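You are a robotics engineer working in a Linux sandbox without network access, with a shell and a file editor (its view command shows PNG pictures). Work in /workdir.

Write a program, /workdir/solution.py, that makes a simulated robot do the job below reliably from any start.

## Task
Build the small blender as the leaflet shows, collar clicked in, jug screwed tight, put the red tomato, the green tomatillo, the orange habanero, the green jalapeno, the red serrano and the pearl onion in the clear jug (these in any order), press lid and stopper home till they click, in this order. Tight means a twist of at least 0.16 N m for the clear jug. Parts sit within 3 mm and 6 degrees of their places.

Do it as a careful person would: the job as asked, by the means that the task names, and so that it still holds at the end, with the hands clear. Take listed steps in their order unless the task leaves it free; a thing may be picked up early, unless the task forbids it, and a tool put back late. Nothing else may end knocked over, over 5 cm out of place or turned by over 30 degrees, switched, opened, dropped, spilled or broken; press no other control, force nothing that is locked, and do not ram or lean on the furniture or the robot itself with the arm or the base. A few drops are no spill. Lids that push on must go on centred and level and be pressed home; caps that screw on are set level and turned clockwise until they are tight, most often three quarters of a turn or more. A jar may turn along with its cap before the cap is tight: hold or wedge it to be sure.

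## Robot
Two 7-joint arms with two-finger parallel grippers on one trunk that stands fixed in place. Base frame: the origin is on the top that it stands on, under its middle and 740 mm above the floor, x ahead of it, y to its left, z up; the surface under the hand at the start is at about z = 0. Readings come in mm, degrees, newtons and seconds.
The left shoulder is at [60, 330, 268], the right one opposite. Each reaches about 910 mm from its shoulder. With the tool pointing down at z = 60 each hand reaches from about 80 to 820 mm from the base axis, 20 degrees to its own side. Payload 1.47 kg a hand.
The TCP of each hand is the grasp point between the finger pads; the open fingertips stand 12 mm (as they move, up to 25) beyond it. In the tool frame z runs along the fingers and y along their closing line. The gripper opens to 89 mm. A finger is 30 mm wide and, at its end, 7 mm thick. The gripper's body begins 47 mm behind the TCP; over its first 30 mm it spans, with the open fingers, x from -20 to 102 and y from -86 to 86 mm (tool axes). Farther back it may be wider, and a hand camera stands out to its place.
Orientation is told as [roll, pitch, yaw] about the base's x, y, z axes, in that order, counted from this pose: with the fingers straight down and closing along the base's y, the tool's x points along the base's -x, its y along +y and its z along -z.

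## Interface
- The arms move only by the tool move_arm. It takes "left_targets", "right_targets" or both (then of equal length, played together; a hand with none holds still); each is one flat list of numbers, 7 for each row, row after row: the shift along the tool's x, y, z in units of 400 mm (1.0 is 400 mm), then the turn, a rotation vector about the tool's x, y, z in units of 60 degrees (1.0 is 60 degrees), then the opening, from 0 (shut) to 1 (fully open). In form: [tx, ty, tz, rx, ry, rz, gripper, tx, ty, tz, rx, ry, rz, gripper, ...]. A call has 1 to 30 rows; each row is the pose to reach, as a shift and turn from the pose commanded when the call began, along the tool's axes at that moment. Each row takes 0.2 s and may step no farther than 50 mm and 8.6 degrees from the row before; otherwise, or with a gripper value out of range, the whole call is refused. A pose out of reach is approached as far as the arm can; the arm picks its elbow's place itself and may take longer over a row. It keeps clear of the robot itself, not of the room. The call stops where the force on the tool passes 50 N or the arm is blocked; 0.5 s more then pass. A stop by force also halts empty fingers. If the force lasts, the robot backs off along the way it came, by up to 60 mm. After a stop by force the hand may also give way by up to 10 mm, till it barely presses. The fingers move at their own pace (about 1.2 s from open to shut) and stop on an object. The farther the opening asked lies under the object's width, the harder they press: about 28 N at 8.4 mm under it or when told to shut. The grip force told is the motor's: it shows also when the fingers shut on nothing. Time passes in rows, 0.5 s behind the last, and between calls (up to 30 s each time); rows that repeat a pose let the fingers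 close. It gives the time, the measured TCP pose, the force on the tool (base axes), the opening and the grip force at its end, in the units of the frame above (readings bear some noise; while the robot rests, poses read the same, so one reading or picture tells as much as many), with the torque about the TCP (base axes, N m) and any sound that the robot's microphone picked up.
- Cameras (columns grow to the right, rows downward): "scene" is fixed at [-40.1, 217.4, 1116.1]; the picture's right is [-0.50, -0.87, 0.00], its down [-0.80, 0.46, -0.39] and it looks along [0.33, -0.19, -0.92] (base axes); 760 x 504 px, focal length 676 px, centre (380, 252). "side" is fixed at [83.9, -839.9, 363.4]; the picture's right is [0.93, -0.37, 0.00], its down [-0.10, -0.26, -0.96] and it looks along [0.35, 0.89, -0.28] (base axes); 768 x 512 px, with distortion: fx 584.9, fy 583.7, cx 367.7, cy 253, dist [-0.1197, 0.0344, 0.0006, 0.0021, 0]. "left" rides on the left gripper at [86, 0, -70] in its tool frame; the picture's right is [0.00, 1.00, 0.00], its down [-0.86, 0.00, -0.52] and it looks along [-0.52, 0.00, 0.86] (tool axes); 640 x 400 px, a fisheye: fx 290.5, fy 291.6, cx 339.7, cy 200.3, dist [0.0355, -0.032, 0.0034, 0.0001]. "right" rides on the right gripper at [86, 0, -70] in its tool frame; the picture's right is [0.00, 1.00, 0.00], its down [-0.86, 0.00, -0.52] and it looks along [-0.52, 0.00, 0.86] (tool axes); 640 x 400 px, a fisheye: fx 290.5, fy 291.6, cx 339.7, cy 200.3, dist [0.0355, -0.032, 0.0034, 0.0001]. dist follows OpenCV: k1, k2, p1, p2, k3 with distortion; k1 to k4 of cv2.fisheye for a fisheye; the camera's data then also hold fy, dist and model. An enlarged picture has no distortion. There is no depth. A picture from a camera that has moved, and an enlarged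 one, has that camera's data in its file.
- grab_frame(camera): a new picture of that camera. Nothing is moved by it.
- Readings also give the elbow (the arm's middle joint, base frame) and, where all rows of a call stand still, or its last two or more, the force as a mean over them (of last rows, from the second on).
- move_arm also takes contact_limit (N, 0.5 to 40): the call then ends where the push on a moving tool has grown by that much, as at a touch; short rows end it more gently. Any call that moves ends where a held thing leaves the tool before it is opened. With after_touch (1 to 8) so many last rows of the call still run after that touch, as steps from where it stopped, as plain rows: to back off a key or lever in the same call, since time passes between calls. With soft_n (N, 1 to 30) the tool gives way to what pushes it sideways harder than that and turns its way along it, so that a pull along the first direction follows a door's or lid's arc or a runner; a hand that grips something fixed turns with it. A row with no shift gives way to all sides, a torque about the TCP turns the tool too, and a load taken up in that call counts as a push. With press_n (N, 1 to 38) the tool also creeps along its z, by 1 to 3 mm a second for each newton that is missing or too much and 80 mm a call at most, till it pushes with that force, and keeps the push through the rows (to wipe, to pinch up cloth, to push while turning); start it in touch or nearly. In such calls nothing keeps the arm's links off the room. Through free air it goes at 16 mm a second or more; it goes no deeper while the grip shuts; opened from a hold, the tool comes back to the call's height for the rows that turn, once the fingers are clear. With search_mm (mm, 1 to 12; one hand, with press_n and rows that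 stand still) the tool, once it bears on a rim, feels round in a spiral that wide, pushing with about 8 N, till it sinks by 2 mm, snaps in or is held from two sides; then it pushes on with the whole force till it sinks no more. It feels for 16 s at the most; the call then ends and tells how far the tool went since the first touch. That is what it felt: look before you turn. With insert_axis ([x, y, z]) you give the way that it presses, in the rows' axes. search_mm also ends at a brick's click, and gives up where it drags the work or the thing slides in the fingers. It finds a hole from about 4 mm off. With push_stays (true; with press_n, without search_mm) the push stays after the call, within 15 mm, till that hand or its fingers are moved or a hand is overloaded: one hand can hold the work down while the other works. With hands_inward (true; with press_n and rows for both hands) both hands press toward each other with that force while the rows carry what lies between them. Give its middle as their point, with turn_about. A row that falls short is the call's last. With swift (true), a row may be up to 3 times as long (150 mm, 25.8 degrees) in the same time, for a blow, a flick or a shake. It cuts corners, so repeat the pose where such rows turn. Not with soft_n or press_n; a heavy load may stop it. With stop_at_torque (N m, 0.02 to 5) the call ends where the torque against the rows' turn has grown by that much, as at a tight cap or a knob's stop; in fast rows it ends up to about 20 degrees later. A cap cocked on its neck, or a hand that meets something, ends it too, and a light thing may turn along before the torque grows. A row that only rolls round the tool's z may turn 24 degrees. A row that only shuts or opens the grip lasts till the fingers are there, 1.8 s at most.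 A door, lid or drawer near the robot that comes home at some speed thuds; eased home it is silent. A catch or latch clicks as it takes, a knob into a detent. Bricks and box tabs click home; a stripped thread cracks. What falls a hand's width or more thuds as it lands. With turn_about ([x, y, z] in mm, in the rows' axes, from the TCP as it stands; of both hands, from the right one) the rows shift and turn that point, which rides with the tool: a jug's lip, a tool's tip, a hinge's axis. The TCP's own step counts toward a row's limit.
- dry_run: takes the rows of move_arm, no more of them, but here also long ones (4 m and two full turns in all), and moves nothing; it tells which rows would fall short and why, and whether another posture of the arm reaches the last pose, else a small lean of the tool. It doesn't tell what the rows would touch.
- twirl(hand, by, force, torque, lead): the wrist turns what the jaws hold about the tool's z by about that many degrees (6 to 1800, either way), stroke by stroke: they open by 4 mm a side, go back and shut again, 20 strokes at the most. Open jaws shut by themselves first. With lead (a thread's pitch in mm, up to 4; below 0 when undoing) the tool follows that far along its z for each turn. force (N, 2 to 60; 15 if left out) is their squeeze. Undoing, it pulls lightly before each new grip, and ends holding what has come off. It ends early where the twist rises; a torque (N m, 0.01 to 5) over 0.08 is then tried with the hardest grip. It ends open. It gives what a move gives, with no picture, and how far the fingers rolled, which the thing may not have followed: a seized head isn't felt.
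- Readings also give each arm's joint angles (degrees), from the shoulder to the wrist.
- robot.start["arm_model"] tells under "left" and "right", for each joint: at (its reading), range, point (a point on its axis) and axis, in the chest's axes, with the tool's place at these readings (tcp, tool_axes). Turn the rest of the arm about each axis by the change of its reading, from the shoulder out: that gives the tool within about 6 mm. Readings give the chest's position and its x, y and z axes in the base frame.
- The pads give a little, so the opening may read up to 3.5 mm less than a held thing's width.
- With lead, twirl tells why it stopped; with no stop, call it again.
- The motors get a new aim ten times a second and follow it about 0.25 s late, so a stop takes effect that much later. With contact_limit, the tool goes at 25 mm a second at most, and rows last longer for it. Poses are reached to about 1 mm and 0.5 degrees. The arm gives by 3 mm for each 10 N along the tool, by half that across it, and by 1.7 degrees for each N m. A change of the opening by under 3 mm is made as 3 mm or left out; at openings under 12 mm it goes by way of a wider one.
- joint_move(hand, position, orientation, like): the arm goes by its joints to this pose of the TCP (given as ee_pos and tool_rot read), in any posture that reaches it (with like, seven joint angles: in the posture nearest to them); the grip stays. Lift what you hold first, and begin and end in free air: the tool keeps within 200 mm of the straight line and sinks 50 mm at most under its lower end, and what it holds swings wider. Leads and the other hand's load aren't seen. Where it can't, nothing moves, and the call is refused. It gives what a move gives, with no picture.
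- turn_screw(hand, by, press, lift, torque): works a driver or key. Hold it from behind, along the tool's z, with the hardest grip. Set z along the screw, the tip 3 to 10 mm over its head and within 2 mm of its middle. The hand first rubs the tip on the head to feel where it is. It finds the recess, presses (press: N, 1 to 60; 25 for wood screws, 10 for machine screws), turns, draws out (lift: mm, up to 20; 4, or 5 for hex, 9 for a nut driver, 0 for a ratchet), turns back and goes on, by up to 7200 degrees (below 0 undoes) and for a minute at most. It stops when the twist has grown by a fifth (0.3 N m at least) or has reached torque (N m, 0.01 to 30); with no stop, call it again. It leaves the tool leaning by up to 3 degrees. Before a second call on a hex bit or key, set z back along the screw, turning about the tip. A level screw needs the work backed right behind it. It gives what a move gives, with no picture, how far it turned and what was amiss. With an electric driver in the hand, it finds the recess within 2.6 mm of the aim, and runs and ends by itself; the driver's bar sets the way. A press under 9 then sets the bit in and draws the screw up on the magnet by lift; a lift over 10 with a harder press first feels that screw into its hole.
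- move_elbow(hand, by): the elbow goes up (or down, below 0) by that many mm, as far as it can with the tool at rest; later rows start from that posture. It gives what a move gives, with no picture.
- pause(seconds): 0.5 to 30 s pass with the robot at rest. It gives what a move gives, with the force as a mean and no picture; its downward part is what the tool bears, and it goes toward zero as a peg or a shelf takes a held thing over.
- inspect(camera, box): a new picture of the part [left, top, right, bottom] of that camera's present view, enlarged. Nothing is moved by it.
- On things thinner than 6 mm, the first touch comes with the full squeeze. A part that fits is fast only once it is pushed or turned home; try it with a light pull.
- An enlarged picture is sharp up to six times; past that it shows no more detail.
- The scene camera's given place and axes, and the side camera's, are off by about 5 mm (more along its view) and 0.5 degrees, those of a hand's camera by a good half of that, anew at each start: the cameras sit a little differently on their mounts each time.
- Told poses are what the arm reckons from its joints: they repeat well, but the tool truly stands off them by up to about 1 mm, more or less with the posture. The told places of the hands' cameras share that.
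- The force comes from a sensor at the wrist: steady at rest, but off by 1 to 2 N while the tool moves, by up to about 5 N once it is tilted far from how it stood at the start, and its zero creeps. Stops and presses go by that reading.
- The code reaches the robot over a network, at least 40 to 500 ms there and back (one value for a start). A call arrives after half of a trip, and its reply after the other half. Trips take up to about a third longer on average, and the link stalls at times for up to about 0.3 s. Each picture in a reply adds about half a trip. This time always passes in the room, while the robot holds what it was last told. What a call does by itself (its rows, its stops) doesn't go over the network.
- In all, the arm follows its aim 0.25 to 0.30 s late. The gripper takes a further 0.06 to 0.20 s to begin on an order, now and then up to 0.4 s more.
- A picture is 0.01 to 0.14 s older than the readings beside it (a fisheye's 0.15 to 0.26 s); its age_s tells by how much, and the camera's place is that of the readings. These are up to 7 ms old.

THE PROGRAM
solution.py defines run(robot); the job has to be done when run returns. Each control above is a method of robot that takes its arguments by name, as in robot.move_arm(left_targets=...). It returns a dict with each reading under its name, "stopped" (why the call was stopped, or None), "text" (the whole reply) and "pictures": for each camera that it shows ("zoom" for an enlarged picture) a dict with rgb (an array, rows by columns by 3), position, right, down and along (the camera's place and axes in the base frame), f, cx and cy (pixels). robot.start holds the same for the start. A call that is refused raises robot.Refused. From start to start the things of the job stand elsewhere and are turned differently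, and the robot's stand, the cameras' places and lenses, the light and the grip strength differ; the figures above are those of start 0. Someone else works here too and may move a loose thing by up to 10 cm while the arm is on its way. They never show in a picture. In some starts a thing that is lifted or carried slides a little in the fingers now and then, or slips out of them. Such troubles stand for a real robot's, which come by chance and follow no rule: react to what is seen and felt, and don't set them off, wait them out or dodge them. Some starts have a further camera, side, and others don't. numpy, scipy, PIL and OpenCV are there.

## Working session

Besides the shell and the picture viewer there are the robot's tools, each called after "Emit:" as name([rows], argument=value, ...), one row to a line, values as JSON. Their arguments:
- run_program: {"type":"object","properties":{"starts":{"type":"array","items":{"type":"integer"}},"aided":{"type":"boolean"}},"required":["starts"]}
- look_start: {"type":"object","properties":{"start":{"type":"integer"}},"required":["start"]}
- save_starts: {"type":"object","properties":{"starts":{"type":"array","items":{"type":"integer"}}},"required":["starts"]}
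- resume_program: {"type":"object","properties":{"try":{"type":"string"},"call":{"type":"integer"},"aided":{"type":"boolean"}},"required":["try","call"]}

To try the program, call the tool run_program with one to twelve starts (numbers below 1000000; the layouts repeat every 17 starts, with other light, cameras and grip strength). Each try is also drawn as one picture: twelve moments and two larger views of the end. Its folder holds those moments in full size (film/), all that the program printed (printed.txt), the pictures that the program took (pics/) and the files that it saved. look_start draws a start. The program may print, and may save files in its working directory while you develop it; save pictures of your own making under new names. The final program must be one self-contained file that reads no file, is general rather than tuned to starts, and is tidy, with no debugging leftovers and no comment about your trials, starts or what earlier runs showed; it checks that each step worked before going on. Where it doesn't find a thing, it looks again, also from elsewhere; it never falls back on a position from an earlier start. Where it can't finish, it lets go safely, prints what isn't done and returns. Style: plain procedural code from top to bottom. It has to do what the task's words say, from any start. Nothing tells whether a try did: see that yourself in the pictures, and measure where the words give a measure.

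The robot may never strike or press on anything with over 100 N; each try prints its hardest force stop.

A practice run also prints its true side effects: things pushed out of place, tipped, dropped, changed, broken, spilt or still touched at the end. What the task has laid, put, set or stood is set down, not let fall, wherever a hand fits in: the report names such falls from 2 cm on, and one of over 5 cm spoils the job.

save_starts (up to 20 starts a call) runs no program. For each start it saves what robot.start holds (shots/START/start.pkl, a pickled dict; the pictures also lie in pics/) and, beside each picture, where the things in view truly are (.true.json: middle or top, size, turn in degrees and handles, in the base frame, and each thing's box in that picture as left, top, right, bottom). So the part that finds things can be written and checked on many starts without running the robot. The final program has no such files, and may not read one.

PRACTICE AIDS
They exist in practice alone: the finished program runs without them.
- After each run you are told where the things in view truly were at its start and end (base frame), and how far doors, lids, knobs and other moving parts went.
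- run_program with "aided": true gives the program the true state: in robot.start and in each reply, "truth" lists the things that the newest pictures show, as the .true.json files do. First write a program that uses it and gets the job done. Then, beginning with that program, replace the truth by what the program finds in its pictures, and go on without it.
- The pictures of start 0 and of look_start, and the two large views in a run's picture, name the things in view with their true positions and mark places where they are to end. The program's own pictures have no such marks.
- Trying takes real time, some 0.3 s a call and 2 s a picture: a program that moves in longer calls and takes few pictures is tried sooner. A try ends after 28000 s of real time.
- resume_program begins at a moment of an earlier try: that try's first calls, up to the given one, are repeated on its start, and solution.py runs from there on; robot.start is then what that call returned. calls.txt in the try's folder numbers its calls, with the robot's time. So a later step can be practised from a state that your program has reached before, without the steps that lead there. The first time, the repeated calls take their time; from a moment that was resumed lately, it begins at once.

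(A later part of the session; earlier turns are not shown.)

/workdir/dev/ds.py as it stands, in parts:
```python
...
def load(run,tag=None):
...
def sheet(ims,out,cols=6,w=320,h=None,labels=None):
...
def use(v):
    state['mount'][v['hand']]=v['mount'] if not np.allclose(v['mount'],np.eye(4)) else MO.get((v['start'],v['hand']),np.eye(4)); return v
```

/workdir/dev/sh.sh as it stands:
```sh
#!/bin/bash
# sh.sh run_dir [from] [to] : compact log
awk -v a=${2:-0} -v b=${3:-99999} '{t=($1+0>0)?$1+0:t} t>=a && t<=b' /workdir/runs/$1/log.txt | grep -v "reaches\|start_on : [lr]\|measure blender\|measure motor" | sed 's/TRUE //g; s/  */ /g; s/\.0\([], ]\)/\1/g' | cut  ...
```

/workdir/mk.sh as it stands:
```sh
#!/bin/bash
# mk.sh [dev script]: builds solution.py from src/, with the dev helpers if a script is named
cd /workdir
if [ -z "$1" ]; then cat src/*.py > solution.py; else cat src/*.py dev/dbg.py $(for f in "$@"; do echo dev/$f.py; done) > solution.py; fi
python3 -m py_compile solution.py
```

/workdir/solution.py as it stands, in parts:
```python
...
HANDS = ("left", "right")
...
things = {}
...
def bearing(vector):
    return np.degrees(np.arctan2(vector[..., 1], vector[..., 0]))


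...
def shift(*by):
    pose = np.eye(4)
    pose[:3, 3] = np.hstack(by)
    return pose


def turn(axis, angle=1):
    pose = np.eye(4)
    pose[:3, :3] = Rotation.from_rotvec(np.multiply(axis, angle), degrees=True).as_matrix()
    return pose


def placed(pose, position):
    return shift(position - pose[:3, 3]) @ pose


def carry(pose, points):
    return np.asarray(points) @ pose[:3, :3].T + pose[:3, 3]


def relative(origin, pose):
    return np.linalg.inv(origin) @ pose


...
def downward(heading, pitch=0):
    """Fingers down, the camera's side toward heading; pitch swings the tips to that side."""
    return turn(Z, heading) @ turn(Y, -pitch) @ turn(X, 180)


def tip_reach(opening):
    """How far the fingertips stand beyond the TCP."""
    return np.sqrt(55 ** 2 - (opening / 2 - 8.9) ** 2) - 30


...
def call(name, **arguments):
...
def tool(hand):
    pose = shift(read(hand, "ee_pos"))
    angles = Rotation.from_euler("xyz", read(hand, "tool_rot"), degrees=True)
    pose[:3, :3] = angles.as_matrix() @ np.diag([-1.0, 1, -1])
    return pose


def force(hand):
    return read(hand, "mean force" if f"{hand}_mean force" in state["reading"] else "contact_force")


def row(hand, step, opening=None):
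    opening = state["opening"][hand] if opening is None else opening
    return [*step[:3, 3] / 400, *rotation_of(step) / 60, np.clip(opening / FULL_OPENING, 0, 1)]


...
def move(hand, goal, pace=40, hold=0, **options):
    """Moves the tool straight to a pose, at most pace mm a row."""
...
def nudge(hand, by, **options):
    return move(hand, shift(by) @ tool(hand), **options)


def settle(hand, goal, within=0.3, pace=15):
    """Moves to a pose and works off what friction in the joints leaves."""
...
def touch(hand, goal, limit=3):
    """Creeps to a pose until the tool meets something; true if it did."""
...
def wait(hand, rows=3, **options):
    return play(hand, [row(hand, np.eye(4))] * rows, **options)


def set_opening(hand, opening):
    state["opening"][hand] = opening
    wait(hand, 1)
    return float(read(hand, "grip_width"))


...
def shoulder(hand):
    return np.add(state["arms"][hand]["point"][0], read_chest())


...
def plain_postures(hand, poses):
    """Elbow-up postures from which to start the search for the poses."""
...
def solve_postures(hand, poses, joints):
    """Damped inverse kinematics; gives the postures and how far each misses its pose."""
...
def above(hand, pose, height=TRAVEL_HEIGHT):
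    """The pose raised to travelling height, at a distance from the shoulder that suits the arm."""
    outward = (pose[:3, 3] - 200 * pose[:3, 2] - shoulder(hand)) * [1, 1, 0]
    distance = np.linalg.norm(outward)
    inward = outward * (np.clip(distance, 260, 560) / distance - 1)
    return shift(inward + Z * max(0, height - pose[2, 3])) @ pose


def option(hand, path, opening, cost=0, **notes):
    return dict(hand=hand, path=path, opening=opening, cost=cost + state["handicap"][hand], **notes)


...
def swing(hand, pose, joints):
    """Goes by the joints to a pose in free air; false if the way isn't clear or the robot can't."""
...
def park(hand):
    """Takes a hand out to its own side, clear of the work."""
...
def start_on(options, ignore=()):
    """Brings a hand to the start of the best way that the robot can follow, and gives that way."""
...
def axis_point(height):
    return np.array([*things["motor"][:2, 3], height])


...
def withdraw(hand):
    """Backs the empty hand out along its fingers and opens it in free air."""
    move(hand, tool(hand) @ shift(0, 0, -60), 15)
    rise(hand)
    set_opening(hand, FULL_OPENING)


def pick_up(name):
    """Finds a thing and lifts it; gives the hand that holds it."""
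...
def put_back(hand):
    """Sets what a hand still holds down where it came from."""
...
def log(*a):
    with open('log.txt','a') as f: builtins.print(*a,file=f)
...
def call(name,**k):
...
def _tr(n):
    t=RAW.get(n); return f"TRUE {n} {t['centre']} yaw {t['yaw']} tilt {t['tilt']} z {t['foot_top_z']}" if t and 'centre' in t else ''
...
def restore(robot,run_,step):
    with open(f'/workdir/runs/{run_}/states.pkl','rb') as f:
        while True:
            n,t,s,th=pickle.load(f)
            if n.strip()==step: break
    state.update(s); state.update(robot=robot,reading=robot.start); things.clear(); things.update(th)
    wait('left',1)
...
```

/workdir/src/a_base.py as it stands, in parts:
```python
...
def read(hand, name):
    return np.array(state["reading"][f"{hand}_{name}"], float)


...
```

```bash
cd /workdir; cat src/c_edges.py; cat > dev/t21.py <<'E'
exec(open('/workdir/dev/ds.py').read())
ims=[];L=[]
for s in (7,6,2,1,8,10,11,12):
    vs=[v for v in load(f'/workdir/runs/039_start{s}','sight_load') if v['load'] and v['load'][0]=='jug']
    for v in vs[:1]+vs[2:3]:
        use(v); ims.append((255*(v['rgb']/255.)**0.7)); L.append(f"{s} #{v['no']}")
sheet(ims[:12],'m1.png',4,480,400,L)
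E
OMP_NUM_THREADS=1 python3 dev/t21.py
```

```text
# ---------------------------------------------------------------- measuring parts by their edges

# solid: rings of material that hide what lies behind them (inner and outer radius, foot, top).
# rings: circular edges (radius, height, weight). walls: cones whose outline shows (radius and
# height at both ends, weight). lines: straight edges (both ends, weight).
MODELS = {
    "motor": dict(
        solid=[(12, 56, 80, 92), (30, 37, 92, 103)],
        rings=[(56, 92, 1), (56, 80, 1), (12, 92, 1), (12, 80, 1)]),
    "slots": dict(
        lines=[((s * 29.6, y * 7.4, 103), (s * 35.4, y * 8.8, 103), 1) for s in (1, -1) for y in (1, -1)]
        + [((x, -4.5, 103), (x, 4.5, 103), -0.7) for x in (-37, -30, 30, 37)]),
    "collar": dict(
        solid=[(9.9, 29, 0, 4), (25, 29, 0, 20)],
        rings=[(29, 20, 1), (29, 0, 0.5), (25, 20, 1), (9.9, 4, 1), (9.9, 0, 0.5)],
        walls=[(29, 8, 29, 20, 1)]),
    "tab left": dict(solid=[(0, 29, 0, 20)], lines=[((s * 30.5, s * 4.5, 7), (s * 37.5, s * 4.5, 7), 1) for s in (1, -1)]),
    "tab right": dict(solid=[(0, 29, 0, 20)], lines=[((s * 30.5, s * -4.5, 7), (s * 37.5, s * -4.5, 7), 1) for s in (1, -1)]),
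    "tab end": dict(solid=[(0, 29, 0, 20)], lines=[((s * 38, -4, 7), (s * 38, 4, 7), 1) for s in (1, -1)]),
    "rotor": dict(
        solid=[(0, 24, 11, 13), (0, 6.5, 13, 37)],
        rings=[(24.1, 13, 1), (24.1, 11, 0.3)],
        walls=[(6.5, 22, 6.5, 35, 1)]),
    "gasket": dict(
        solid=[(18.7, 24, 0, 4)],
        rings=[(24, 4, 1), (24, 0, 1), (18.7, 4, 1), (18.7, 0, 1)]),
    "lid": dict(
        solid=[(15, 57, 10, 13), (15, 23, 13, 28)],
        rings=[(57, 13, 1), (23, 28, 1), (15, 28, 1)]),
    "stopper": dict(
        solid=[(0, 18.6, 9.4, 22.3)],
        rings=[(18.6, 22.3, 1), (18.9, 9.4, 1)],
        walls=[(19, 11, 19, 21, 1)]),
    "jug": dict(
        rings=[(53.3, 149.3, 1), (24.1, 0, 1)],
        walls=[(42.8, 33, 53.2, 147, 1), (24.6, 14, 38.6, 29, 1), (24.1, 1, 24.1, 11, 1)],
        tubes=[((60, 0, 56), (78, 0, 59), 7.2, 1), ((87, 0, 75), (89, 0, 118), 7.2, 1),
               ((64, 0, 134), (78, 0, 134), 7.2, 1)]),
}


def blender_model():
    """The edges of the blender as far as it is built, in the motor's frame."""
    plate = [(56, 92, 1), (56, 80, 1)]
    if "collar" not in state["built"]:
        return MODELS["motor"]
    if "jug" not in state["built"]:
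        return dict(solid=MODELS["motor"]["solid"] + [(25, 29, 92, 112)], rings=[(29, 112, 1), (25, 112, 1)] + plate)
    solid = [(0, 56, 80, 92), (0, 32, 92, 128), (0, 42, 128, 170), (0, 46, 170, 210), (0, 49, 210, 245)]
    rim = things["jug"][2, 3] + 150
    top = [(53.3, rim, 1), (50.6, rim, 1)]
    if "lid" in state["built"]:
        solid, top = solid + [(0, 57, 256, 259), (15, 23, 259, 274)], [(57, 259, 1), (23, 274, 1), (15, 274, 1)]
    return dict(solid=solid, rings=top + plate, walls=[(42.8, rim - 117, 53.2, rim - 3, 1)])


def model_edges(name, viewer):
    """Points along a part's edges as seen from a place in its frame: points, tangents, weights."""
    model = MODELS[name]
    chains, lines = [], list(model.get("lines", []))
    for radius, height, weight in model.get("rings", []):
        angles = np.linspace(0, 2 * np.pi, int(24 + 2 * radius), endpoint=False)
        cos, sin = np.cos(angles), np.sin(angles)
        chains.append(np.stack(np.broadcast_arrays(radius * cos, radius * sin, height, -sin, cos, 0, weight), 1))
    for r0, z0, r1, z1, weight in model.get("walls", []):
        share = (r0 + (r1 - r0) * (viewer[2] - z0) / (z1 - z0)) / np.hypot(*viewer[:2])
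        for side in (1, -1) if abs(share) < 0.9 else ():
            spin = turn(Z, bearing(viewer) + side * np.degrees(np.arccos(share)))
            lines.append((*carry(spin, [(r0, 0, z0), (r1, 0, z1)]), weight))
    for start, end, radius, weight in model.get("tubes", []):
        aside = radius * unit(np.cross(np.subtract(end, start), viewer - start))
        lines += [(start + side * aside, end + side * aside, weight) for side in (1, -1)]
    for start, end, weight in lines:
        along = np.subtract(end, start)
        points = np.linspace(start, end, int(4 + np.linalg.norm(along) / 3))
        chains.append(np.hstack([points, np.tile([*unit(along), weight], (len(points), 1))]))
    table = np.vstack(chains)
    return table[:, :3], table[:, 3:6], table[:, 6]


def visible_edges(name, pose, view):
    """The part's edges, with weight zero where the part itself, the fingers or their load hide them."""
    viewer = relative(pose, eye(view))[:3, 3]
    points, tangents, weights = model_edges(name, viewer)
    rays = points[:, None] + unit(viewer - points)[:, None] * np.geomspace(0.5, 110, 28)[:, None]
    radius, height = np.hypot(rays[..., 0], rays[..., 1]), rays[..., 2]
    hidden = np.zeros(radius.shape, bool)
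    for inner, outer, foot, top in MODELS[name].get("solid", []):
        hidden |= (radius > inner + 0.02) & (radius < outer - 0.02) & (height > foot + 0.02) & (height < top - 0.02)
    x, y, z = np.moveaxis(carry(relative(view["tool"], pose), rays), -1, 0)
    out, back = abs(y) - view["width"] / 2, tip_reach(view["width"]) - z
    hidden |= (abs(x) < 16.5) & (back > -1) & (out > -0.5) & (out < 9 + 0.25 * back)
    hidden = hidden.any(1)
    if view.get("load") and view["load"][0] not in (name, "jug", "gasket"):
        frame = relative(view["tool"] @ view["load"][1], pose)
        ends, start = carry(frame, points), carry(frame, viewer)
        for _, radius, *levels in BULK[view["load"][0]]:
            for level in levels:
                share = (level - start[2]) / (ends[:, 2:] - start[2])
                hidden |= (share[:, 0] < 1) & (np.linalg.norm((start + share * (ends - start))[:, :2], axis=1) < radius + 1)
    return points, tangents, weights * ~hidden


def sample(image, pixels):
    pixels = pixels.astype(np.float32)
    return cv2.remap(image, pixels[..., 0], pixels[..., 1], cv2.INTER_LINEAR, borderMode=cv2.BORDER_REPLICATE)


def softened(view, blur):
    if blur not in view:
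        view[blur] = cv2.GaussianBlur(np.log(view["rgb"].astype(np.float32) + 14), (0, 0), blur)
    return view[blur]


def in_picture(view, pose, points, tangents):
    """Pixels of edge points, the directions across the edges, and pixels per mm there."""
    pixels = project(view, carry(pose, points))
    along = project(view, carry(pose, points + 0.1 * tangents)) - pixels
    scale = view["f"] / np.linalg.norm(carry(pose, points) - eye(view)[:3, 3], axis=1)
    inside = ((pixels > 4) & (pixels < np.array(view["rgb"].shape[1::-1]) - 5)).all(1)
    return pixels, unit(along[:, ::-1] * [1, -1] + 1e-9), scale, inside


def contrast(view, pixels, across, blur):
    """How plain an edge is at each pixel, from 0 to 1; the first axis runs along the edges."""
    image = softened(view, blur)
    step = sample(image, pixels + across * blur) - sample(image, pixels - across * blur)
    return np.linalg.norm(ndimage.uniform_filter1d(step, 3, axis=0), axis=-1)


def match_edges(name, pose, view, reach):
    """Finds the picture's edge next to each edge point of the part, up to reach mm away."""
    points, tangents, weights = visible_edges(name, pose, view)
    pixels, across, scale, inside = in_picture(view, pose, points, tangents)
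    span = max(3, int(reach * np.median(scale)))
    offsets = np.arange(-span - 1, span + 2)
    strength = contrast(view, pixels[:, None] + across[:, None] * offsets[:, None], across[:, None], 1.3)
    before, here, after = strength[:, :-2], strength[:, 1:-1], strength[:, 2:]
    appeal = (here >= before) * (here >= after) * here / (here + 0.15) * np.exp(-(offsets[1:-1] / span) ** 2)
    best = np.arange(len(points)), appeal.argmax(1)
    bend = np.maximum(2 * here[best] - before[best] - after[best], 1e-6)
    offset = offsets[1:-1][best[1]] + np.clip((after[best] - before[best]) / (2 * bend), -0.5, 0.5)
    plain = (appeal[best] > 0) * here[best] ** 2 / (here[best] ** 2 + 0.08 ** 2)
    goal, near = pixels + across * offset[:, None], np.maximum(0.35, 1.2 / scale)
    return points, goal, across / scale[:, None], weights * inside, plain, near


def small_move(values):
    return shift(values[:3]) @ turn(values[3:])


def fit_edges(name, pose, view, spread, reach=2.5):
    """Refines a part's pose, which may be off by spread along and about the part's axes.

    Gives the pose and the share of the part's edges that the picture bears out.
    """
    middle = shift(0, 0, MODELS[name]["rings"][0][1])
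    values, firmness = np.zeros(6), np.array(spread, float) ** -2

    def moved(values):
        return pose @ middle @ small_move(values) @ np.linalg.inv(middle)

    def misses(values):
        return ((project(view, carry(moved(values), points)) - goal) * across).sum(1)

    for width in np.geomspace(reach, reach / 4, 7):
        points, goal, across, weights, plain, near = match_edges(name, moved(values), view, width)
        miss = misses(values)
        slopes = np.transpose([misses(values + 0.01 * step) - miss for step in np.eye(6)]) / 0.01
        change = np.zeros(6)
        for tolerance in np.geomspace(width, width / 3, 5):
            trust = 2 * weights * plain / (1 + ((miss + slopes @ change) / tolerance) ** 2) ** 2
            change = -np.linalg.solve(slopes.T * trust @ slopes + np.diag(firmness),
                                      slopes.T * trust @ miss + values * firmness)
        values = values + change
    return moved(values), np.sum(weights * plain * (abs(misses(values)) < near)) / (weights.sum() + 5)


def search_edges(name, pose, view, reach, step):
    """The level shift of a pose, by up to reach, at which the part's edges fit best: score and pose."""
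    grid = np.arange(-reach, reach + step / 2, step)
    shifts = np.stack(np.broadcast_arrays(grid[:, None], grid, 0), -1).reshape(-1, 3)
    points, tangents, weights = visible_edges(name, pose, view)
    pixels, across, scale, inside = in_picture(view, pose, points, tangents)
    pixels = project(view, carry(pose, points)[:, None] + shifts)
    strength = contrast(view, pixels, across[:, None], max(1, round(0.5 * step * np.median(scale))))
    scores = (weights * inside) @ (strength / (strength + 0.2)) / (abs(weights) @ inside + 5)
    return scores.max(), shift(shifts[scores.argmax()]) @ pose


def find_slots(name, pose, view):
    """How well the collar's tabs or the motor's slots show at each degree of half a turn."""
    return np.array([search_edges(name, pose @ turn(Z, yaw), view, 0, 0.8)[0] for yaw in range(180)])


def solve_mount(views, poses):
    """Sets the camera's seat so that the motor, as measured in each view, stands in one place.

    Gives how far the measurements then lie apart.
    """
    hand, seat = views[0]["hand"], shift(views[0]["camera"][:3, 3])
    seen = [carry(relative(eye(view), pose), 92 * Z) for view, pose in zip(views, poses)]

    def misses(values):
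        state["mount"][hand] = seat @ small_move(values) @ np.linalg.inv(seat)
        places = np.array([carry(eye(view), point) for view, point in zip(views, seen)])
        return (places - [*places[:, :2].mean(0), 92]) * [1, 1, 0.4]

    values = optimize.least_squares(
        lambda values: np.hstack([misses(values).ravel() / 0.3, values / [3, 3, 4, 0.2, 0.2, 0.2]]), np.zeros(6)).x
    return abs(misses(values)).max()
```

View /workdir/my/m1.png

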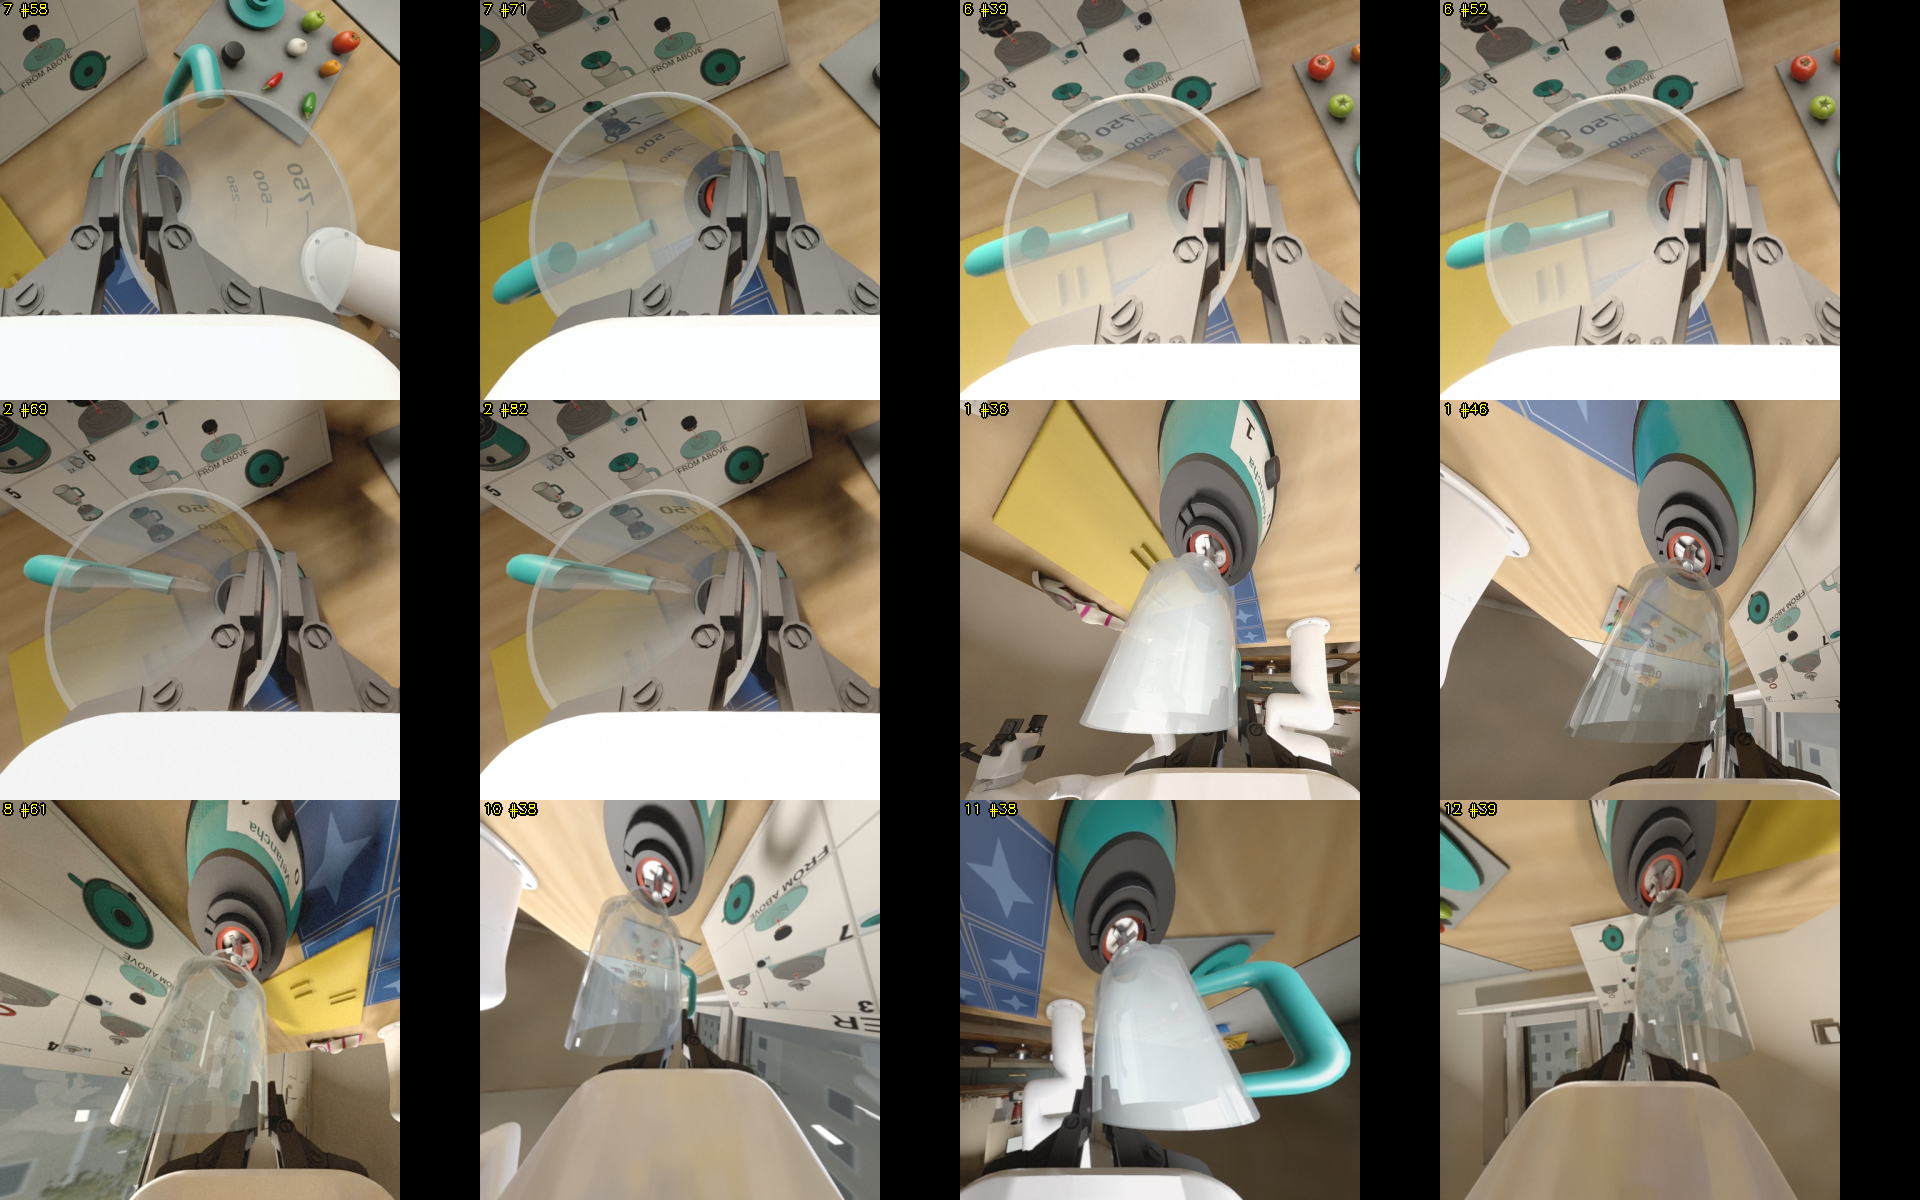

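```bash
cd /workdir; W=170 dev/sh.sh 039_start2 246 420; echo; W=170 dev/sh.sh 039_start8 235 530; echo;  W=170 dev/sh.sh 039_start8 771 1110 | grep -v "bring\|lower"
```

```text
 246 fit_rotor : done rotor [323, -124, 105] yaw -110 tilt 0 z [86, 123]
 249 measure gasket: #25 sup 0.83 err [-0.11 0.68 -0.15] tilt 0.2/0
 262 measure gasket: #26 sup 0.92 err [-0.38 0.47 -0.27] tilt 0.3/0
 271 touch right: False short [-0.53 -0.07 0.19] F [-0.3 0.8 -0.2] 
 276 take gasket right: True w=5.1 f=26.4 gasket [223, 130, 144] yaw -91 tilt 3 z [140, 148]
 289 measure gasket: #29 sup 0.91 err [ 1.98 -0.63 -0.05] tilt 11.0/10
 289 bring gasket right: True
 299 touch right: True short [ 0.04 0.11 13.5 ] F [ 0. 0.7 -0.7] gasket [324, -125, 116] yaw -101 tilt 10 z [109, 124]
 299 lower gasket right: True
 314 find_blender : left
 332 measure gasket: #34 sup 0.88 err [ 1.82 -0.59 0.38] tilt 11.8/11
 332 bring gasket right: True
 343 touch right: True short [ 0.22 0.08 13.24] F [-0.3 0.7 0.2] gasket [324, -124, 115] yaw -101 tilt 12 z [107, 123]
 343 lower gasket right: True
 358 find_blender : left
 375 measure gasket: #39 sup 0.84 err [ 2.02 -0. -0.9 ] tilt 12.2/13
 375 bring gasket right: True
 385 touch right: True short [ 0.45 0.26 11.92] F [-0.2 0.6 0.1] gasket [324, -124, 115] yaw -101 tilt 14 z [105, 124]
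 385 lower gasket right: True
 398 touch right: True short [-0.1 -0.3 4.6] F [-0.6 0.7 0.3] gasket [223, 129, 19] yaw -92 tilt 3 z [16, 23]
BACKOFF 397.5 gasket [202.2 134.1 43. ] 4.9 26.4 gasket [223, 129, 19] yaw -92 tilt 3 z [16, 23]
 413 measure gasket: #40 sup 0.81 err [-0.47 1.08 -0.02] tilt 0.4/0

 235 fit_rotor : done rotor [332, -171, 105] yaw -18 tilt 0 z [86, 123]
 241 measure gasket: #25 sup 0.82 err [ 2.89 -1.13 -0.89] tilt 0.1/0
 252 measure gasket: #26 sup 0.93 err [0.61 0.24 0.06] tilt 0.7/0
 259 touch right: True short [-0.34 -0.59 1.91] F [ 0.8 -0.5 0.6] 
 264 take gasket right: True w=4.4 f=25.6 gasket [228, 73, 143] yaw -73 tilt 0 z [141, 145]
BACKOFF 268.1 gasket [311.7 -92.4 389.2] 0 20.8 gasket [228, 73, 373] yaw -73 tilt 0 z [371, 375]
 276 measure gasket: #27 sup 0.77 err [-1.25 -1.09 -4.54] tilt 7.8/11
 289 measure gasket: #28 sup 0.91 err [ 0.54 -1.85 0.32] tilt 6.8/11
 296 touch left: True short [-0.28 -0.98 2.5 ] F [-0.2 -1. 1.1] 
 296 take gasket left: False w=14.1 f=0.1 gasket [334, -70, 6] yaw 129 tilt 10 z [-2, 14]
BACKOFF 296.2 gasket [351.4 -61.9 36. ] 14.1 0.1 gasket [334, -70, 6] yaw 129 tilt 10 z [-2, 14]
 310 measure gasket: #29 sup 0.83 err [-1.58 -0.86 -4.4 ] tilt 8.0/11
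 324 measure gasket: #30 sup 0.93 err [ 0.16 -2.71 0.02] tilt 9.8/11
 330 touch left: False short [ 0.34 -0.8 1.3 ] F [-0.2 -0.9 1.4] 
 334 take gasket left: True w=5.2 f=26.8 gasket [333, -70, 135] yaw 126 tilt 17 z [124, 145]
 345 measure gasket: #33 sup 0.55 err [-0.84 -2.3 -0.08] tilt 10.3/9
 345 bring gasket left: True
 354 touch left: True short [-0.18 0.08 13.48] F [-0.3 0.2 1.3] gasket [331, -173, 116] yaw 133 tilt 8 z [109, 122]
 354 lower gasket left: True
 366 find_blender : right
 380 measure gasket: #38 sup 0.85 err [-0.98 -1.77 0.21] tilt 10.8/9
 380 bring gasket left: True
 385 touch left: True short [-0.11 -0.29 11.76] F [-1.1 0.1 1.5] gasket [331, -173, 114] yaw 136 tilt 11 z [108, 121]
 385 lower gasket left: True
 397 find_blender : right
 413 measure gasket: #43 sup 0.87 err [-1.31 -1.45 0.45] tilt 12.3/11
 413 bring gasket left: True
 421 touch left: True short [ 0.09 -0.27 12.17] F [-0.5 -0.6 1.6] gasket [331, -173, 114] yaw 136 tilt 12 z [107, 122]
 421 lower gasket left: True
 432 touch left: True short [ 0. -1. 5.5] F [-0.3 -0.1 0.9] gasket [334, -70, 8] yaw 131 tilt 12 z [0, 16]
BACKOFF 432.5 gasket [351.9 -63.4 34.7] 4.8 26.7 gasket [334, -70, 8] yaw 131 tilt 12 z [0, 16]
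 447 measure gasket: #44 sup 0.80 err [-1.22 -0.08 -4.76] tilt 7.8/11
 458 measure gasket: #45 sup 0.93 err [ 0.63 -2.06 0.26] tilt 9.8/11
 464 touch left: False short [-0.24 -0.85 1.16] F [-1. -1.2 2.4] 
 468 take gasket left: True w=5.2 f=26.2 gasket [334, -69, 133] yaw 131 tilt 14 z [124, 141]
 479 measure gasket: #48 sup 0.83 err [-0.85 -2.48 0.71] tilt 10.4/9
 479 bring gasket left: True
 487 touch left: True short [-0.58 -0.7 12.85] F [-0.7 0.2 1.2] gasket [331, -173, 115] yaw 137 tilt 11 z [108, 121]
 487 lower gasket left: True
 500 find_blender : right
 514 measure gasket: #53 sup 0.86 err [-1.71 -1.92 -1.07] tilt 13.3/13
 514 bring gasket left: True
 523 touch left: True short [ 0.08 0.29 10.37] F [-0.7 0.1 1.2] gasket [331, -173, 114] yaw 139 tilt 13 z [105, 123]
 523 lower gasket left: True
 525 put_in gasket: gasket [333, -171, 105] yaw 139 tilt 9 z [97, 112]

 771 screw_tight : jug [317, -153, 179] yaw 128 tilt 0 z [104, 254]gasket [331, -172, 102] yaw 121 tilt 1 z [100, 105]
 771 screw_tight : done jug [317, -153, 179] yaw 128 tilt 0 z [104, 254]
 771 fit_jug : done jug [317, -153, 179] yaw 128 tilt 0 z [104, 254]
 774 sight tomato right: #66 True err [-1. 1. 0.] tilt 0.0/4
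 781 sight tomato right: #67 True err [-1. 1. 0.] tilt 0.0/4
 792 touch right: True short [ 0.3 0. 13.55] F [-0.2 0.1 0.3] 
BACKOFF 800.6 tomato [ 267.9 -439.8 45.9] 39.6 0.4 tomato [268, -441, 26] yaw 106 tilt 4 z [5, 46]
 811 sight tomato right: #68 True err [-0.98 0.94 0. ] tilt 0.0/4
 819 sight tomato right: #69 True err [-0.98 0.94 0. ] tilt 0.0/4
 830 touch right: True short [ 0.38 -0.64 13.65] F [ 0.2 -0.3 0.4] 
 848 take tomato right: True w=38.5 f=4.3 tomato [267, -441, 151] yaw 108 tilt 5 z [131, 171]
 863 touch right: False short [-0.32 0.44 -0.8 ] F [ 0.3 -0.1 -0.7] tomato [333, -168, 208] yaw -145 tilt 7 z [186, 229]
 864 put_in tomato: tomato [340, -178, 140] yaw -136 tilt 70 z [115, 166]
 870 add_vegetable tomato: done tomato [340, -178, 140] yaw -135 tilt 69 z [115, 166]
 873 sight tomatillo right: #72 True err [ 0. -1. 0.5] tilt 0.0/4
 880 sight tomatillo right: #73 True err [ 0. -1. 0.5] tilt 0.0/4
 891 touch right: True short [ 0.4 -0.2 14.14] F [0.1 0. 0. ] 
BACKOFF 905.1 tomatillo [ 239.6 -507.6 64.9] 40.3 1 tomatillo [239, -507, 23] yaw 106 tilt 4 z [6, 41]
 915 sight tomatillo right: #74 True err [-0.92 1.92 0.5 ] tilt 0.0/4
 922 sight tomatillo right: #75 True err [-0.92 1.92 0.5 ] tilt 0.0/4
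 934 touch right: True short [-0.58 -0.12 13.94] F [ 0.3 0.4 -0.4] 
 952 take tomatillo right: True w=32.6 f=4.3 tomatillo [238, -510, 148] yaw 99 tilt 4 z [131, 166]
 966 touch right: False short [ 0.03 -0.03 -0.5 ] F [ 0.2 -0.1 -0.9] tomatillo [333, -168, 208] yaw -171 tilt 5 z [190, 225]
 968 put_in tomatillo: tomatillo [321, -150, 146] yaw -165 tilt 85 z [122, 170]
 973 add_vegetable tomatillo: done tomatillo [321, -150, 146] yaw -165 tilt 85 z [122, 170]
 976 sight onion right: #78 True err [ 2.67 0.67 -0.5 ] tilt 0.0/0
 983 sight onion right: #79 True err [ 2.67 -2.67 -0.5 ] tilt 0.0/0
 993 touch right: True short [-0.37 0.27 14. ] F [ 0.1 -0.3 -0.2] 
 1005 take onion right: True w=33.3 f=4.2 onion [306, -533, 149] yaw 66 tilt 0 z [133, 164]
 1020 touch right: False short [-0.17 0.09 -0.3 ] F [-0.1 -0.4 -0.7] onion [328, -171, 209] yaw 170 tilt 0 z [193, 224]
 1021 put_in onion: onion [306, -179, 155] yaw 139 tilt 77 z [128, 181]
 1026 add_vegetable onion: done onion [306, -179, 155] yaw 139 tilt 77 z [128, 181]
 1029 sight habanero right: #82 True err [3.67 2.33 0. ] tilt 0.0/7
 1036 sight habanero right: #83 True err [ 0.33 -1. 0. ] tilt 0.0/7
 1047 touch right: True short [-0.43 -0.3 14.39] F [ 0.1 -0.1 0.1] 
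 [move_arm t=1059.1 stop=stopped in row 4 (right hand): the held thing left the tool; the commanded pose is now the measured reach=False heard=None]
BACKOFF 1060.7 habanero [ 333.2 -470.3 163.3] 24.8 0.1 habanero [341, -458, 21] yaw 142 tilt 79 z [-2, 44]
 1070 sight habanero right: #84 True err [2.87 3.33 3. ] tilt 0.0/71
 1077 sight habanero right: #85 True err [ 2.87 -0. 3. ] tilt 0.0/71
 1084 touch right: True short [ 0.53 0.2 14.49] F [ 0. 0.2 -0.2] 
 1096 take habanero right: True w=30 f=4.3 habanero [341, -460, 146] yaw 133 tilt 71 z [122, 170]
```

```bash
cd /workdir; W=230 dev/sh.sh 039_start1 0 40; W=230 dev/sh.sh 039_start1 1300; echo; W=170 dev/sh.sh 039_start6 1300 1420;  echo; W=170 dev/sh.sh 039_start2 1440 1520; W=170 dev/sh.sh 039_start12 977 1030; W=170 dev/sh.sh 039_start10 325 365
```

```text
 36 survey : coll:4,371 gask:1,498 haba:1,356 jala:3 jug:5,825 lid:2 moto:0,369 onio:1,389 roto:1,515 serr:1,161 stop:131,628 toma:4 toma:0,170
 1300 press_home lid right: lid [402, -173, 260] yaw 14 tilt 0 z [246, 274]
 1300 fit_lid : done lid [402, -173, 260] yaw 14 tilt 0 z [246, 274]
 1304 sight stopper right: #95 False err [-127. 39. 0.] tilt 0.0/0
 1304 swing right: refused [600.19 -28.81 327.6 ] [29.14 15.74 0. 85.3 -0. 63.95 -0. ]
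 1304 swing right: refused [605.17 -41.36 327.6 ] [29.57 15.8 -0.42 85.09 -4.14 64.65 16.33]
 1310 measure stopper: #96 sup 0.24 err [207.7 577.4 -7.85] tilt 0.1/0
 1310 measure stopper: #96 sup 0.41 err [259. 621.39 -8.55] tilt 6.8/0
 1310 measure stopper: #96 sup 0.40 err [314.57 603.36 -8.7 ] tilt 7.0/0
 1310 sight stopper right: #96 False err [-127. 39. 0.] tilt 0.0/0
 1313 measure stopper: #97 sup 0.42 err [281.07 648.74 -8.16] tilt 0.2/0
 1313 measure stopper: #97 sup 0.36 err [282.77 590.62 -8.8 ] tilt 7.1/0
 1313 measure stopper: #97 sup 0.38 err [284.82 624.66 -0.63] tilt 0.2/0
 1313 sight stopper right: #97 False err [-127. 39. 0.] tilt 0.0/0
 1323 sight stopper left: #98 False err [-127. 39. 0.] tilt 0.0/0
 1356 survey : coll:283,554 gask:268,286 haba:277,87 jala:301 jug:394,444 lid:467 moto:337,3 onio:378,145 roto:237,275 serr:414,316 stop:693,3 toma:379 toma:277,372
 1360 measure stopper: #105 sup 0.40 err [270.58 658.78 -7.54] tilt 7.0/0
 1360 measure stopper: #105 sup 0.32 err [302.46 539.19 0.26] tilt 0.2/0
 1360 measure stopper: #105 sup 0.32 err [273.33 602.91 -7.79] tilt 0.2/0
 1360 sight stopper right: #105 False err [-127. 39. 0.] tilt 0.0/0
 1360 swing right: refused [ 393.67 -644.63 327.6 ] [-47.19 -12.77 -0.91 117.54 11.46 64.98 -49.11]
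 1360 swing right: refused [ 391.23 -657.91 327.6 ] [-47.25 -13. -0.7 118.35 8.27 61.84 -33.12]
 1360 swing right: refused [ 392.59 -631.16 327.6 ] [-47.34 -12.42 -1.01 116.48 13.72 68.97 -64.58]
 1360 swing right: refused [ 385.44 -670.11 327.6 ] [-47.52 -13.13 -0.38 118.86 4.34 59.83 -16.69]
 1360 swing right: refused [ 447.27 -647.35 313.85] [-40.72 0.8 0.01 102.89 3.21 72.37 -38.67]
 1360 swing right: refused [ 388.06 -618.44 327.6 ] [-47.63 -11.95 -1. 115.22 14.94 73.49 -79.57]
 1360 swing right: refused [ 445.07 -619.92 313.85] [-38.73 -2.2 -0.06 106.13 4.05 72.94 -51.97]
 1360 swing right: refused [ 442.3 -674.42 313.85] [-42.98 3.06 0.04 100.36 2.22 72.05 -25.64]
 1360 start_on : NO WAY of 104
 1364 measure stopper: #106 sup 0.41 err [215.78 572.8 0.42] tilt 7.2/0
 1364 sight stopper right: #106 False err [-127. 39. 0.] tilt 0.0/0
 1372 sight stopper left: #107 False err [-127. 39. 0.] tilt 0.0/0
 1402 survey : coll:283,554 gask:268,286 haba:277,87 jala:301 jug:394,444 lid:467 moto:588 onio:378,145 roto:237,275 serr:414,316 stop:725,627 toma:379 toma:277,372
 1405 swing left: refused [645.46 14.41 331.82] [ 25.35 18.85 1.18 84.39 8.44 53.04 -20.7 ]
 1405 swing right: refused [645.53 9.52 331.82] [ 27.08 21.44 1.27 80.7 8.2 54.12 -20.43]
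 1405 swing right: refused [645.52 14.47 331.82] [ 40.99 53.96 -5.84 23.39 -20.31 98.77 78.67]
 1405 swing right: refused [644.97 10.24 331.82] [30.18 20.6 0. 82.24 0. 52.16 -0. ]
 1405 swing left: refused [644.92 13.67 331.82] [28.42 18.05 -0. 85.85 -0. 51.09 0. ]
 1405 swing left: refused [646.17 14.98 331.82] [ 22.43 21.31 2.21 80.02 15.17 58.5 -39.72]
 1405 swing right: refused [644.96 13.74 331.82] [ 40.48 35.76 -4.18 55.73 -20.87 79.13 69.39]
 1405 swing right: refused [644.62 11.08 331.82] [33.28 21.43 -1.27 80.71 -8.2 54.11 20.42]
 1405 start_on : NO WAY of 104
 1411 measure stopper: #114 sup 0.34 err [201.05 589.33 -7.81] tilt 6.9/0
 1411 measure stopper: #114 sup 0.37 err [281.59 673.53 0.41] tilt 7.2/0
 1411 measure stopper: #114 sup 0.28 err [281.24 541.43 0.22] tilt 0.0/0
 1411 sight stopper right: #114 False err [-127. 39. 0.] tilt 0.0/0
 1411 swing right: refused [ 339.37 -693.67 327.6 ] [-48.64 -12.78 0.91 117.55 -11.47 64.98 49.11]
 1411 swing right: refused [ 352.84 -692.59 327.6 ] [-48.58 -13.01 0.7 118.35 -8.27 61.84 33.12]
 1411 swing right: refused [ 326.09 -691.23 327.6 ] [-48.49 -12.43 1.01 116.49 -13.73 68.97 64.58]
 1411 swing right: refused [ 365.56 -688.06 327.6 ] [-48.31 -13.14 0.38 118.86 -4.34 59.83 16.69]
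 1411 swing right: refused [ 336.65 -747.27 313.85] [-55.1 0.8 -0.01 102.9 -3.22 72.37 38.67]
 1411 swing right: refused [ 313.89 -685.44 327.6 ] [-48.19 -11.96 1. 115.23 -14.95 73.48 79.57]
 1411 swing right: refused [ 309.58 -742.3 313.85] [-57.09 -2.21 0.06 106.15 -4.06 72.94 51.97]
 1411 swing right: refused [ 364.08 -745.07 313.85] [-52.84 3.06 -0.04 100.37 -2.22 72.05 25.64]
 1411 start_on : NO WAY of 104
 1416 measure stopper: #115 sup 0.36 err [231.9 481.31 -8.79] tilt 6.7/0
 1416 measure stopper: #115 sup 0.32 err [201.02 414.06 -7.79] tilt 6.9/0
 1416 measure stopper: #115 sup 0.22 err [203.73 402.13 0.39] tilt 0.1/0
 1416 sight stopper right: #115 False err [-127. 39. 0.] tilt 0.0/0

 1302 sight serrano right: #96 True err [1. 0. 2.] tilt 0.0/64 yaw 5
 1314 touch right: True short [-0.2 -0.1 15.3] F [ 0.5 -0.2 0.1] 
 [move_arm t=1325.2 stop=stopped in row 2 (right hand): the held thing left the tool; the commanded pose is now the measured reach=False heard=None]
 1329 take serrano right: True w=14.8 f=1.2 serrano [437, -579, 140] yaw 79 tilt 64 z [126, 154]
BACKOFF 1331.7 serrano [ 437.6 -579.1 399.4] 14.8 0.6 serrano [438, -579, 250] yaw 79 tilt 64 z [235, 264]
 [move_arm t=1333.1 stop=None reach=False heard=thud]
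 1340 sight serrano right: #97 False 
 1343 sight serrano right: #98 False 
 1372 survey : coll:263,250 gask:356,265 haba:317,81 jala:373 jug:436,386 lid:5 moto:315,2 onio:325,251 roto:265,233 serr:11,1212 stop:6,672 toma:251 toma:253,373
 1380 sight serrano right: #105 True err [2. 2. 9.] tilt 0.0/23 yaw 0
 1389 sight serrano right: #106 True err [ 5. -1. 9.] tilt 0.0/23 yaw 0
 1398 touch right: True short [-0.7 -0.6 7.4] F [ 0.8 -0.3 0.3] 
 1415 take serrano right: True w=15.1 f=4.3 serrano [478, -817, 132] yaw 155 tilt 23 z [119, 144]

 1442 add_vegetable serrano: done serrano [333, -108, 165] yaw 43 tilt 79 z [140, 190]
 1448 measure lid: #111 sup 0.90 err [ 0.91 -1.03 0.32] tilt 0.2/0
 1456 measure lid: #112 sup 0.84 err [ 1.01 -0.05 0.33] tilt 0.4/0
 1468 touch right: False short [ 0.07 -0.04 -0.38] F [0. 0.6 0.7] 
 1470 take lid right: False w=0 f=22.9 lid [306, -546, 22] yaw -10 tilt 0 z [8, 36]
BACKOFF 1469.7 lid [ 390.1 -590.7 45. ] 0 22.9 lid [306, -546, 22] yaw -10 tilt 0 z [8, 36]
 1481 measure lid: #113 sup 0.86 err [ 0.22 -1.08 -0.45] tilt 0.5/0
 1490 measure lid: #114 sup 0.82 err [ 0.2 -0.84 0.31] tilt 0.5/0
 1502 touch right: False short [0.65 0.15 0.23] F [0. 0.7 0.9] 
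 1507 take lid right: True w=45.1 f=27.2 lid [305, -545, 146] yaw -10 tilt 0 z [132, 160]
 1520 measure lid: #117 sup 0.86 err [-0.27 0.49 0.42] tilt 0.2/1
 1520 bring lid right: True
 977 press_home lid right: lid [403, 75, 260] yaw 122 tilt 0 z [246, 274]
 977 fit_lid : done lid [403, 75, 260] yaw 122 tilt 0 z [246, 274]
 980 measure stopper: #73 sup 0.76 err [-0.15 -0.23 -0.9 ] tilt 0.4/0
 994 measure stopper: #74 sup 0.77 err [-0.21 0.5 -0.21] tilt 0.5/0
 1000 touch left: False short [-0.41 -0.24 0.55] F [-0.5 0.2 -0.2] 
 1002 take stopper left: False w=0 f=20.7 stopper [287, -234, 20] yaw 105 tilt 0 z [8, 32]
BACKOFF 1001.7 stopper [ 244.8 -284.4 44.9] 0 20.7 stopper [287, -234, 20] yaw 105 tilt 0 z [8, 32]
 1016 measure stopper: #75 sup 0.79 err [ 0.38 0.05 -1.61] tilt 0.1/0
 1028 measure stopper: #76 sup 0.76 err [ 0.61 0.82 -0.79] tilt 0.5/0
 329 measure jug: #32 sup 0.67 ctr-err [ 0.9 -0.67 1.06] yaw 0 tilt 84.2/85
 343 measure jug: #33 sup 0.62 ctr-err [ 0.21 -0.32 0.15] yaw 0 tilt 84.5/85
 [move_arm t=346.3 stop=None reach=True heard=None]
 346 take jug right: False w=35.6 f=0.1 jug [436, 217, 45] yaw -83 tilt 85 z [-43, 133]
BACKOFF 346.3 jug [344.5 184.2 141.2] 35.6 0.1 jug [436, 217, 45] yaw -83 tilt 85 z [-43, 133]
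 [move_arm t=348 stop=None reach=True heard=None]
 360 measure jug: #34 sup 0.68 ctr-err [ 1.01 -0.68 1.07] yaw 1 tilt 84.3/85
```

```bash
cd /workdir; stat -c '%y %n' runs/039_start6/solution.py runs/039_start6/film.png runs/039_start2/film.png runs/039_start14/solution.py runs/039_start14/film.png runs/039_start1/solution.py; python3 - <<'E'
import pickle,numpy as np
s=pickle.load(open('/workdir/shots/1/start.pkl','rb'))
print(s['arm_model']['right'])
E
cat > dev/r1.py <<'E'
import re
def dry(hand,path):
    rows = [row(hand, relative(tool(hand), pose)) for pose in path]
    reply = call("dry_run", **{f"{hand}_targets": np.ravel(rows).tolist()})
    return reply['text']
def run(robot):
    restore(robot,'039_start0','fit_collar')
    park('left')
    S=shoulder('left'); hand='right'
    for az in (-70,-35,0):
      for hd in (0,90,180,270):
        u=carry(turn(Z,az),X)
        p0=placed(downward(az+hd),[*(S+330*u)[:2],330])
        j,m=solve_postures(hand,p0[None],plain_postures(hand,p0[None]))
        if m[0]>2 or not swing(hand,p0,j[0]): log(az,hd,'no'); continue
        out=[]
        for z in (45,130,260,330):
            ds=list(range(330,60,-10))
            t=dry(hand,[placed(p0,[*(S+d*u)[:2],z]) for d in ds])
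            m=re.search(r'\(row (\d+): ([^;]*)',t)
            out.append(f"z{z}: {ds[int(m[1])-1] if m else None} {m[2][-14:] if m else ''}")
        log(az,hd,out)
    park('right')
    # hard grips
    for name in ('tomato','tomatillo','onion'):
        hand=pick_up(name)
        log(name,set_opening(hand,0),read(hand,'grasp_force'))
        wait(hand,10); put_back(hand)
    # motor
    c=axis_point(94+tip_reach(74))
    way=start_on([option(h,[above(h,p),shift(0,0,40)@p,p],88) for h in HANDS for p in [shift(c)@downward(bearing(things['motor'][:3,0])+o) for o in (0,180,30,-30,150,210)]],['motor'])
    hand=way['hand']; move(hand,way['path'][1]); settle(hand,shift(0,0,20)@way['path'][2]); touch(hand,way['path'][2]); wait(hand); log(force(hand))
    log(set_opening(hand,0)); nudge(hand,15*Z,pace=4); wait(hand); log(force(hand),read(hand,'ft_torque'),_tr('motor'))
    nudge(hand,[20,-80,0],pace=10); wait(hand); log(force(hand),_tr('motor'))
    touch(hand,shift(0,0,-20)@tool(hand),5); wait(hand); log(force(hand),_tr('motor'))
    set_opening(hand,88.8); withdraw(hand); wait(hand); log(_tr('motor'))
E
./mk.sh log res r1
```

```text
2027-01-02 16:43:41.405923481 +0000 runs/039_start6/solution.py
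1970-01-01 00:00:00.000000000 +0000 runs/039_start6/film.png
1970-01-01 00:00:00.000000000 +0000 runs/039_start2/film.png
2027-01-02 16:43:38.949366183 +0000 runs/039_start14/solution.py
1970-01-01 00:00:00.000000000 +0000 runs/039_start14/film.png
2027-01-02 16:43:39.851114888 +0000 runs/039_start1/solution.py
{'at': [-76.07, -15.42, -7.85, 120.15, -2.18, 75.15, 96.85], 'range': [[-175.0, 175.0], [-116.0, 118.0], [-175.0, 175.0], [-3.0, 181.0], [-175.0, 175.0], [-95.0, 178.0], [-175.0, 175.0]], 'point': [[60.0, -330.0, 0.0], [60.0, -330.0, 0.0], [41.3, -254.4, 282.5], [46.4, -304.8, 296.3], [85.7, -653.5, 283.3], [85.7, -653.5, 283.3], [94.8, -728.9, 186.3]], 'axis': [[0.0, 0.0, 1.0], [0.9706, 0.2407, 0.0], [-0.064, 0.258, 0.964], [0.9932, 0.1106, 0.0363], [0.1162, -0.9595, -0.2565], [0.9927, 0.1203, -0.0004], [-0.0004, 0.0002, -1.0]], 'slides': [False, False, False, False, False, False, False], 'tcp': [94.7, -728.9, 36.5], 'tool_axes': [[-1.0, -0.0012, 0.0004], [-0.0012, 1.0, 0.0002], [-0.0004, 0.0002, -1.0]]}
```

Emit:
resume_program(try="039_start0", call=67, aided=true)

```text
start 0: the program ran to its end; ended at 343 s after 185 calls; force stops 0; side effects: salsa tomato broken; salsa tomatillo broken; picture: runs/041_start0/film.png
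truly, at the start (base frame, mm): teal motor unit middle [314.0, 85.0, 52.0], turned -72.0 degrees; steel rotor middle [447.0, 267.0, 27.0], turned 71.0 degrees; red gasket middle [288.0, 330.0, 18.0], turned -90.0 degrees; black jug collar middle [202.0, 312.0, 14.0], turned 176.0 degrees; clear jug middle [427.0, 469.0, 44.0], turned 42.0 degrees; red tomato middle [246.0, -355.0, 26.0], turned -123.0 degrees; mini jug top [382.0, 487.0, 50.0], turned 42.0 degrees; green tomatillo middle [314.0, -333.0, 23.0], turned -123.0 degrees; orange habanero middle [224.0, -289.0, 23.0], turned -123.0 degrees; green jalapeno middle [199.0, -213.0, 16.0], turned -64.0 degrees; red serrano middle [267.0, -190.0, 14.0], turned -83.0 degrees; pearl onion middle [292.0, -267.0, 24.0], turned -162.0 degrees; teal jug lid middle [409.0, -266.0, 22.0], turned 17.0 degrees; black lid stopper middle [350.0, -148.0, 20.0], turned 18.0 degrees; yellow prep board middle [370.0, 345.0, 10.0], turned -90.0 degrees; blender leaflet middle [620.0, 102.0, 133.0], turned -88.0 degrees
truly, at the end (base frame, mm): teal motor unit middle [335.0, 5.0, 52.0], turned -72.0 degrees; steel rotor middle [447.0, 267.0, 27.0], turned 71.0 degrees; red gasket middle [288.0, 330.0, 18.0], turned -90.0 degrees; black jug collar middle [202.0, 312.0, 14.0], turned 176.0 degrees; clear jug middle [427.0, 469.0, 44.0], turned 42.0 degrees; red tomato middle [247.0, -354.0, 26.0], turned -126.0 degrees; mini jug top [382.0, 487.0, 50.0], turned 42.0 degrees; green tomatillo middle [317.0, -330.0, 23.0], turned -123.0 degrees; orange habanero middle [224.0, -289.0, 23.0], turned -123.0 degrees; green jalapeno middle [199.0, -213.0, 16.0], turned -64.0 degrees; red serrano middle [267.0, -190.0, 14.0], turned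 -83.0 degrees; pearl onion middle [291.0, -266.0, 24.0], turned -164.0 degrees; teal jug lid middle [409.0, -266.0, 22.0], turned 18.0 degrees; black lid stopper middle [350.0, -148.0, 20.0], turned 18.0 degrees; blender leaflet middle [620.0, 102.0, 133.0], turned -88.0 degrees
```

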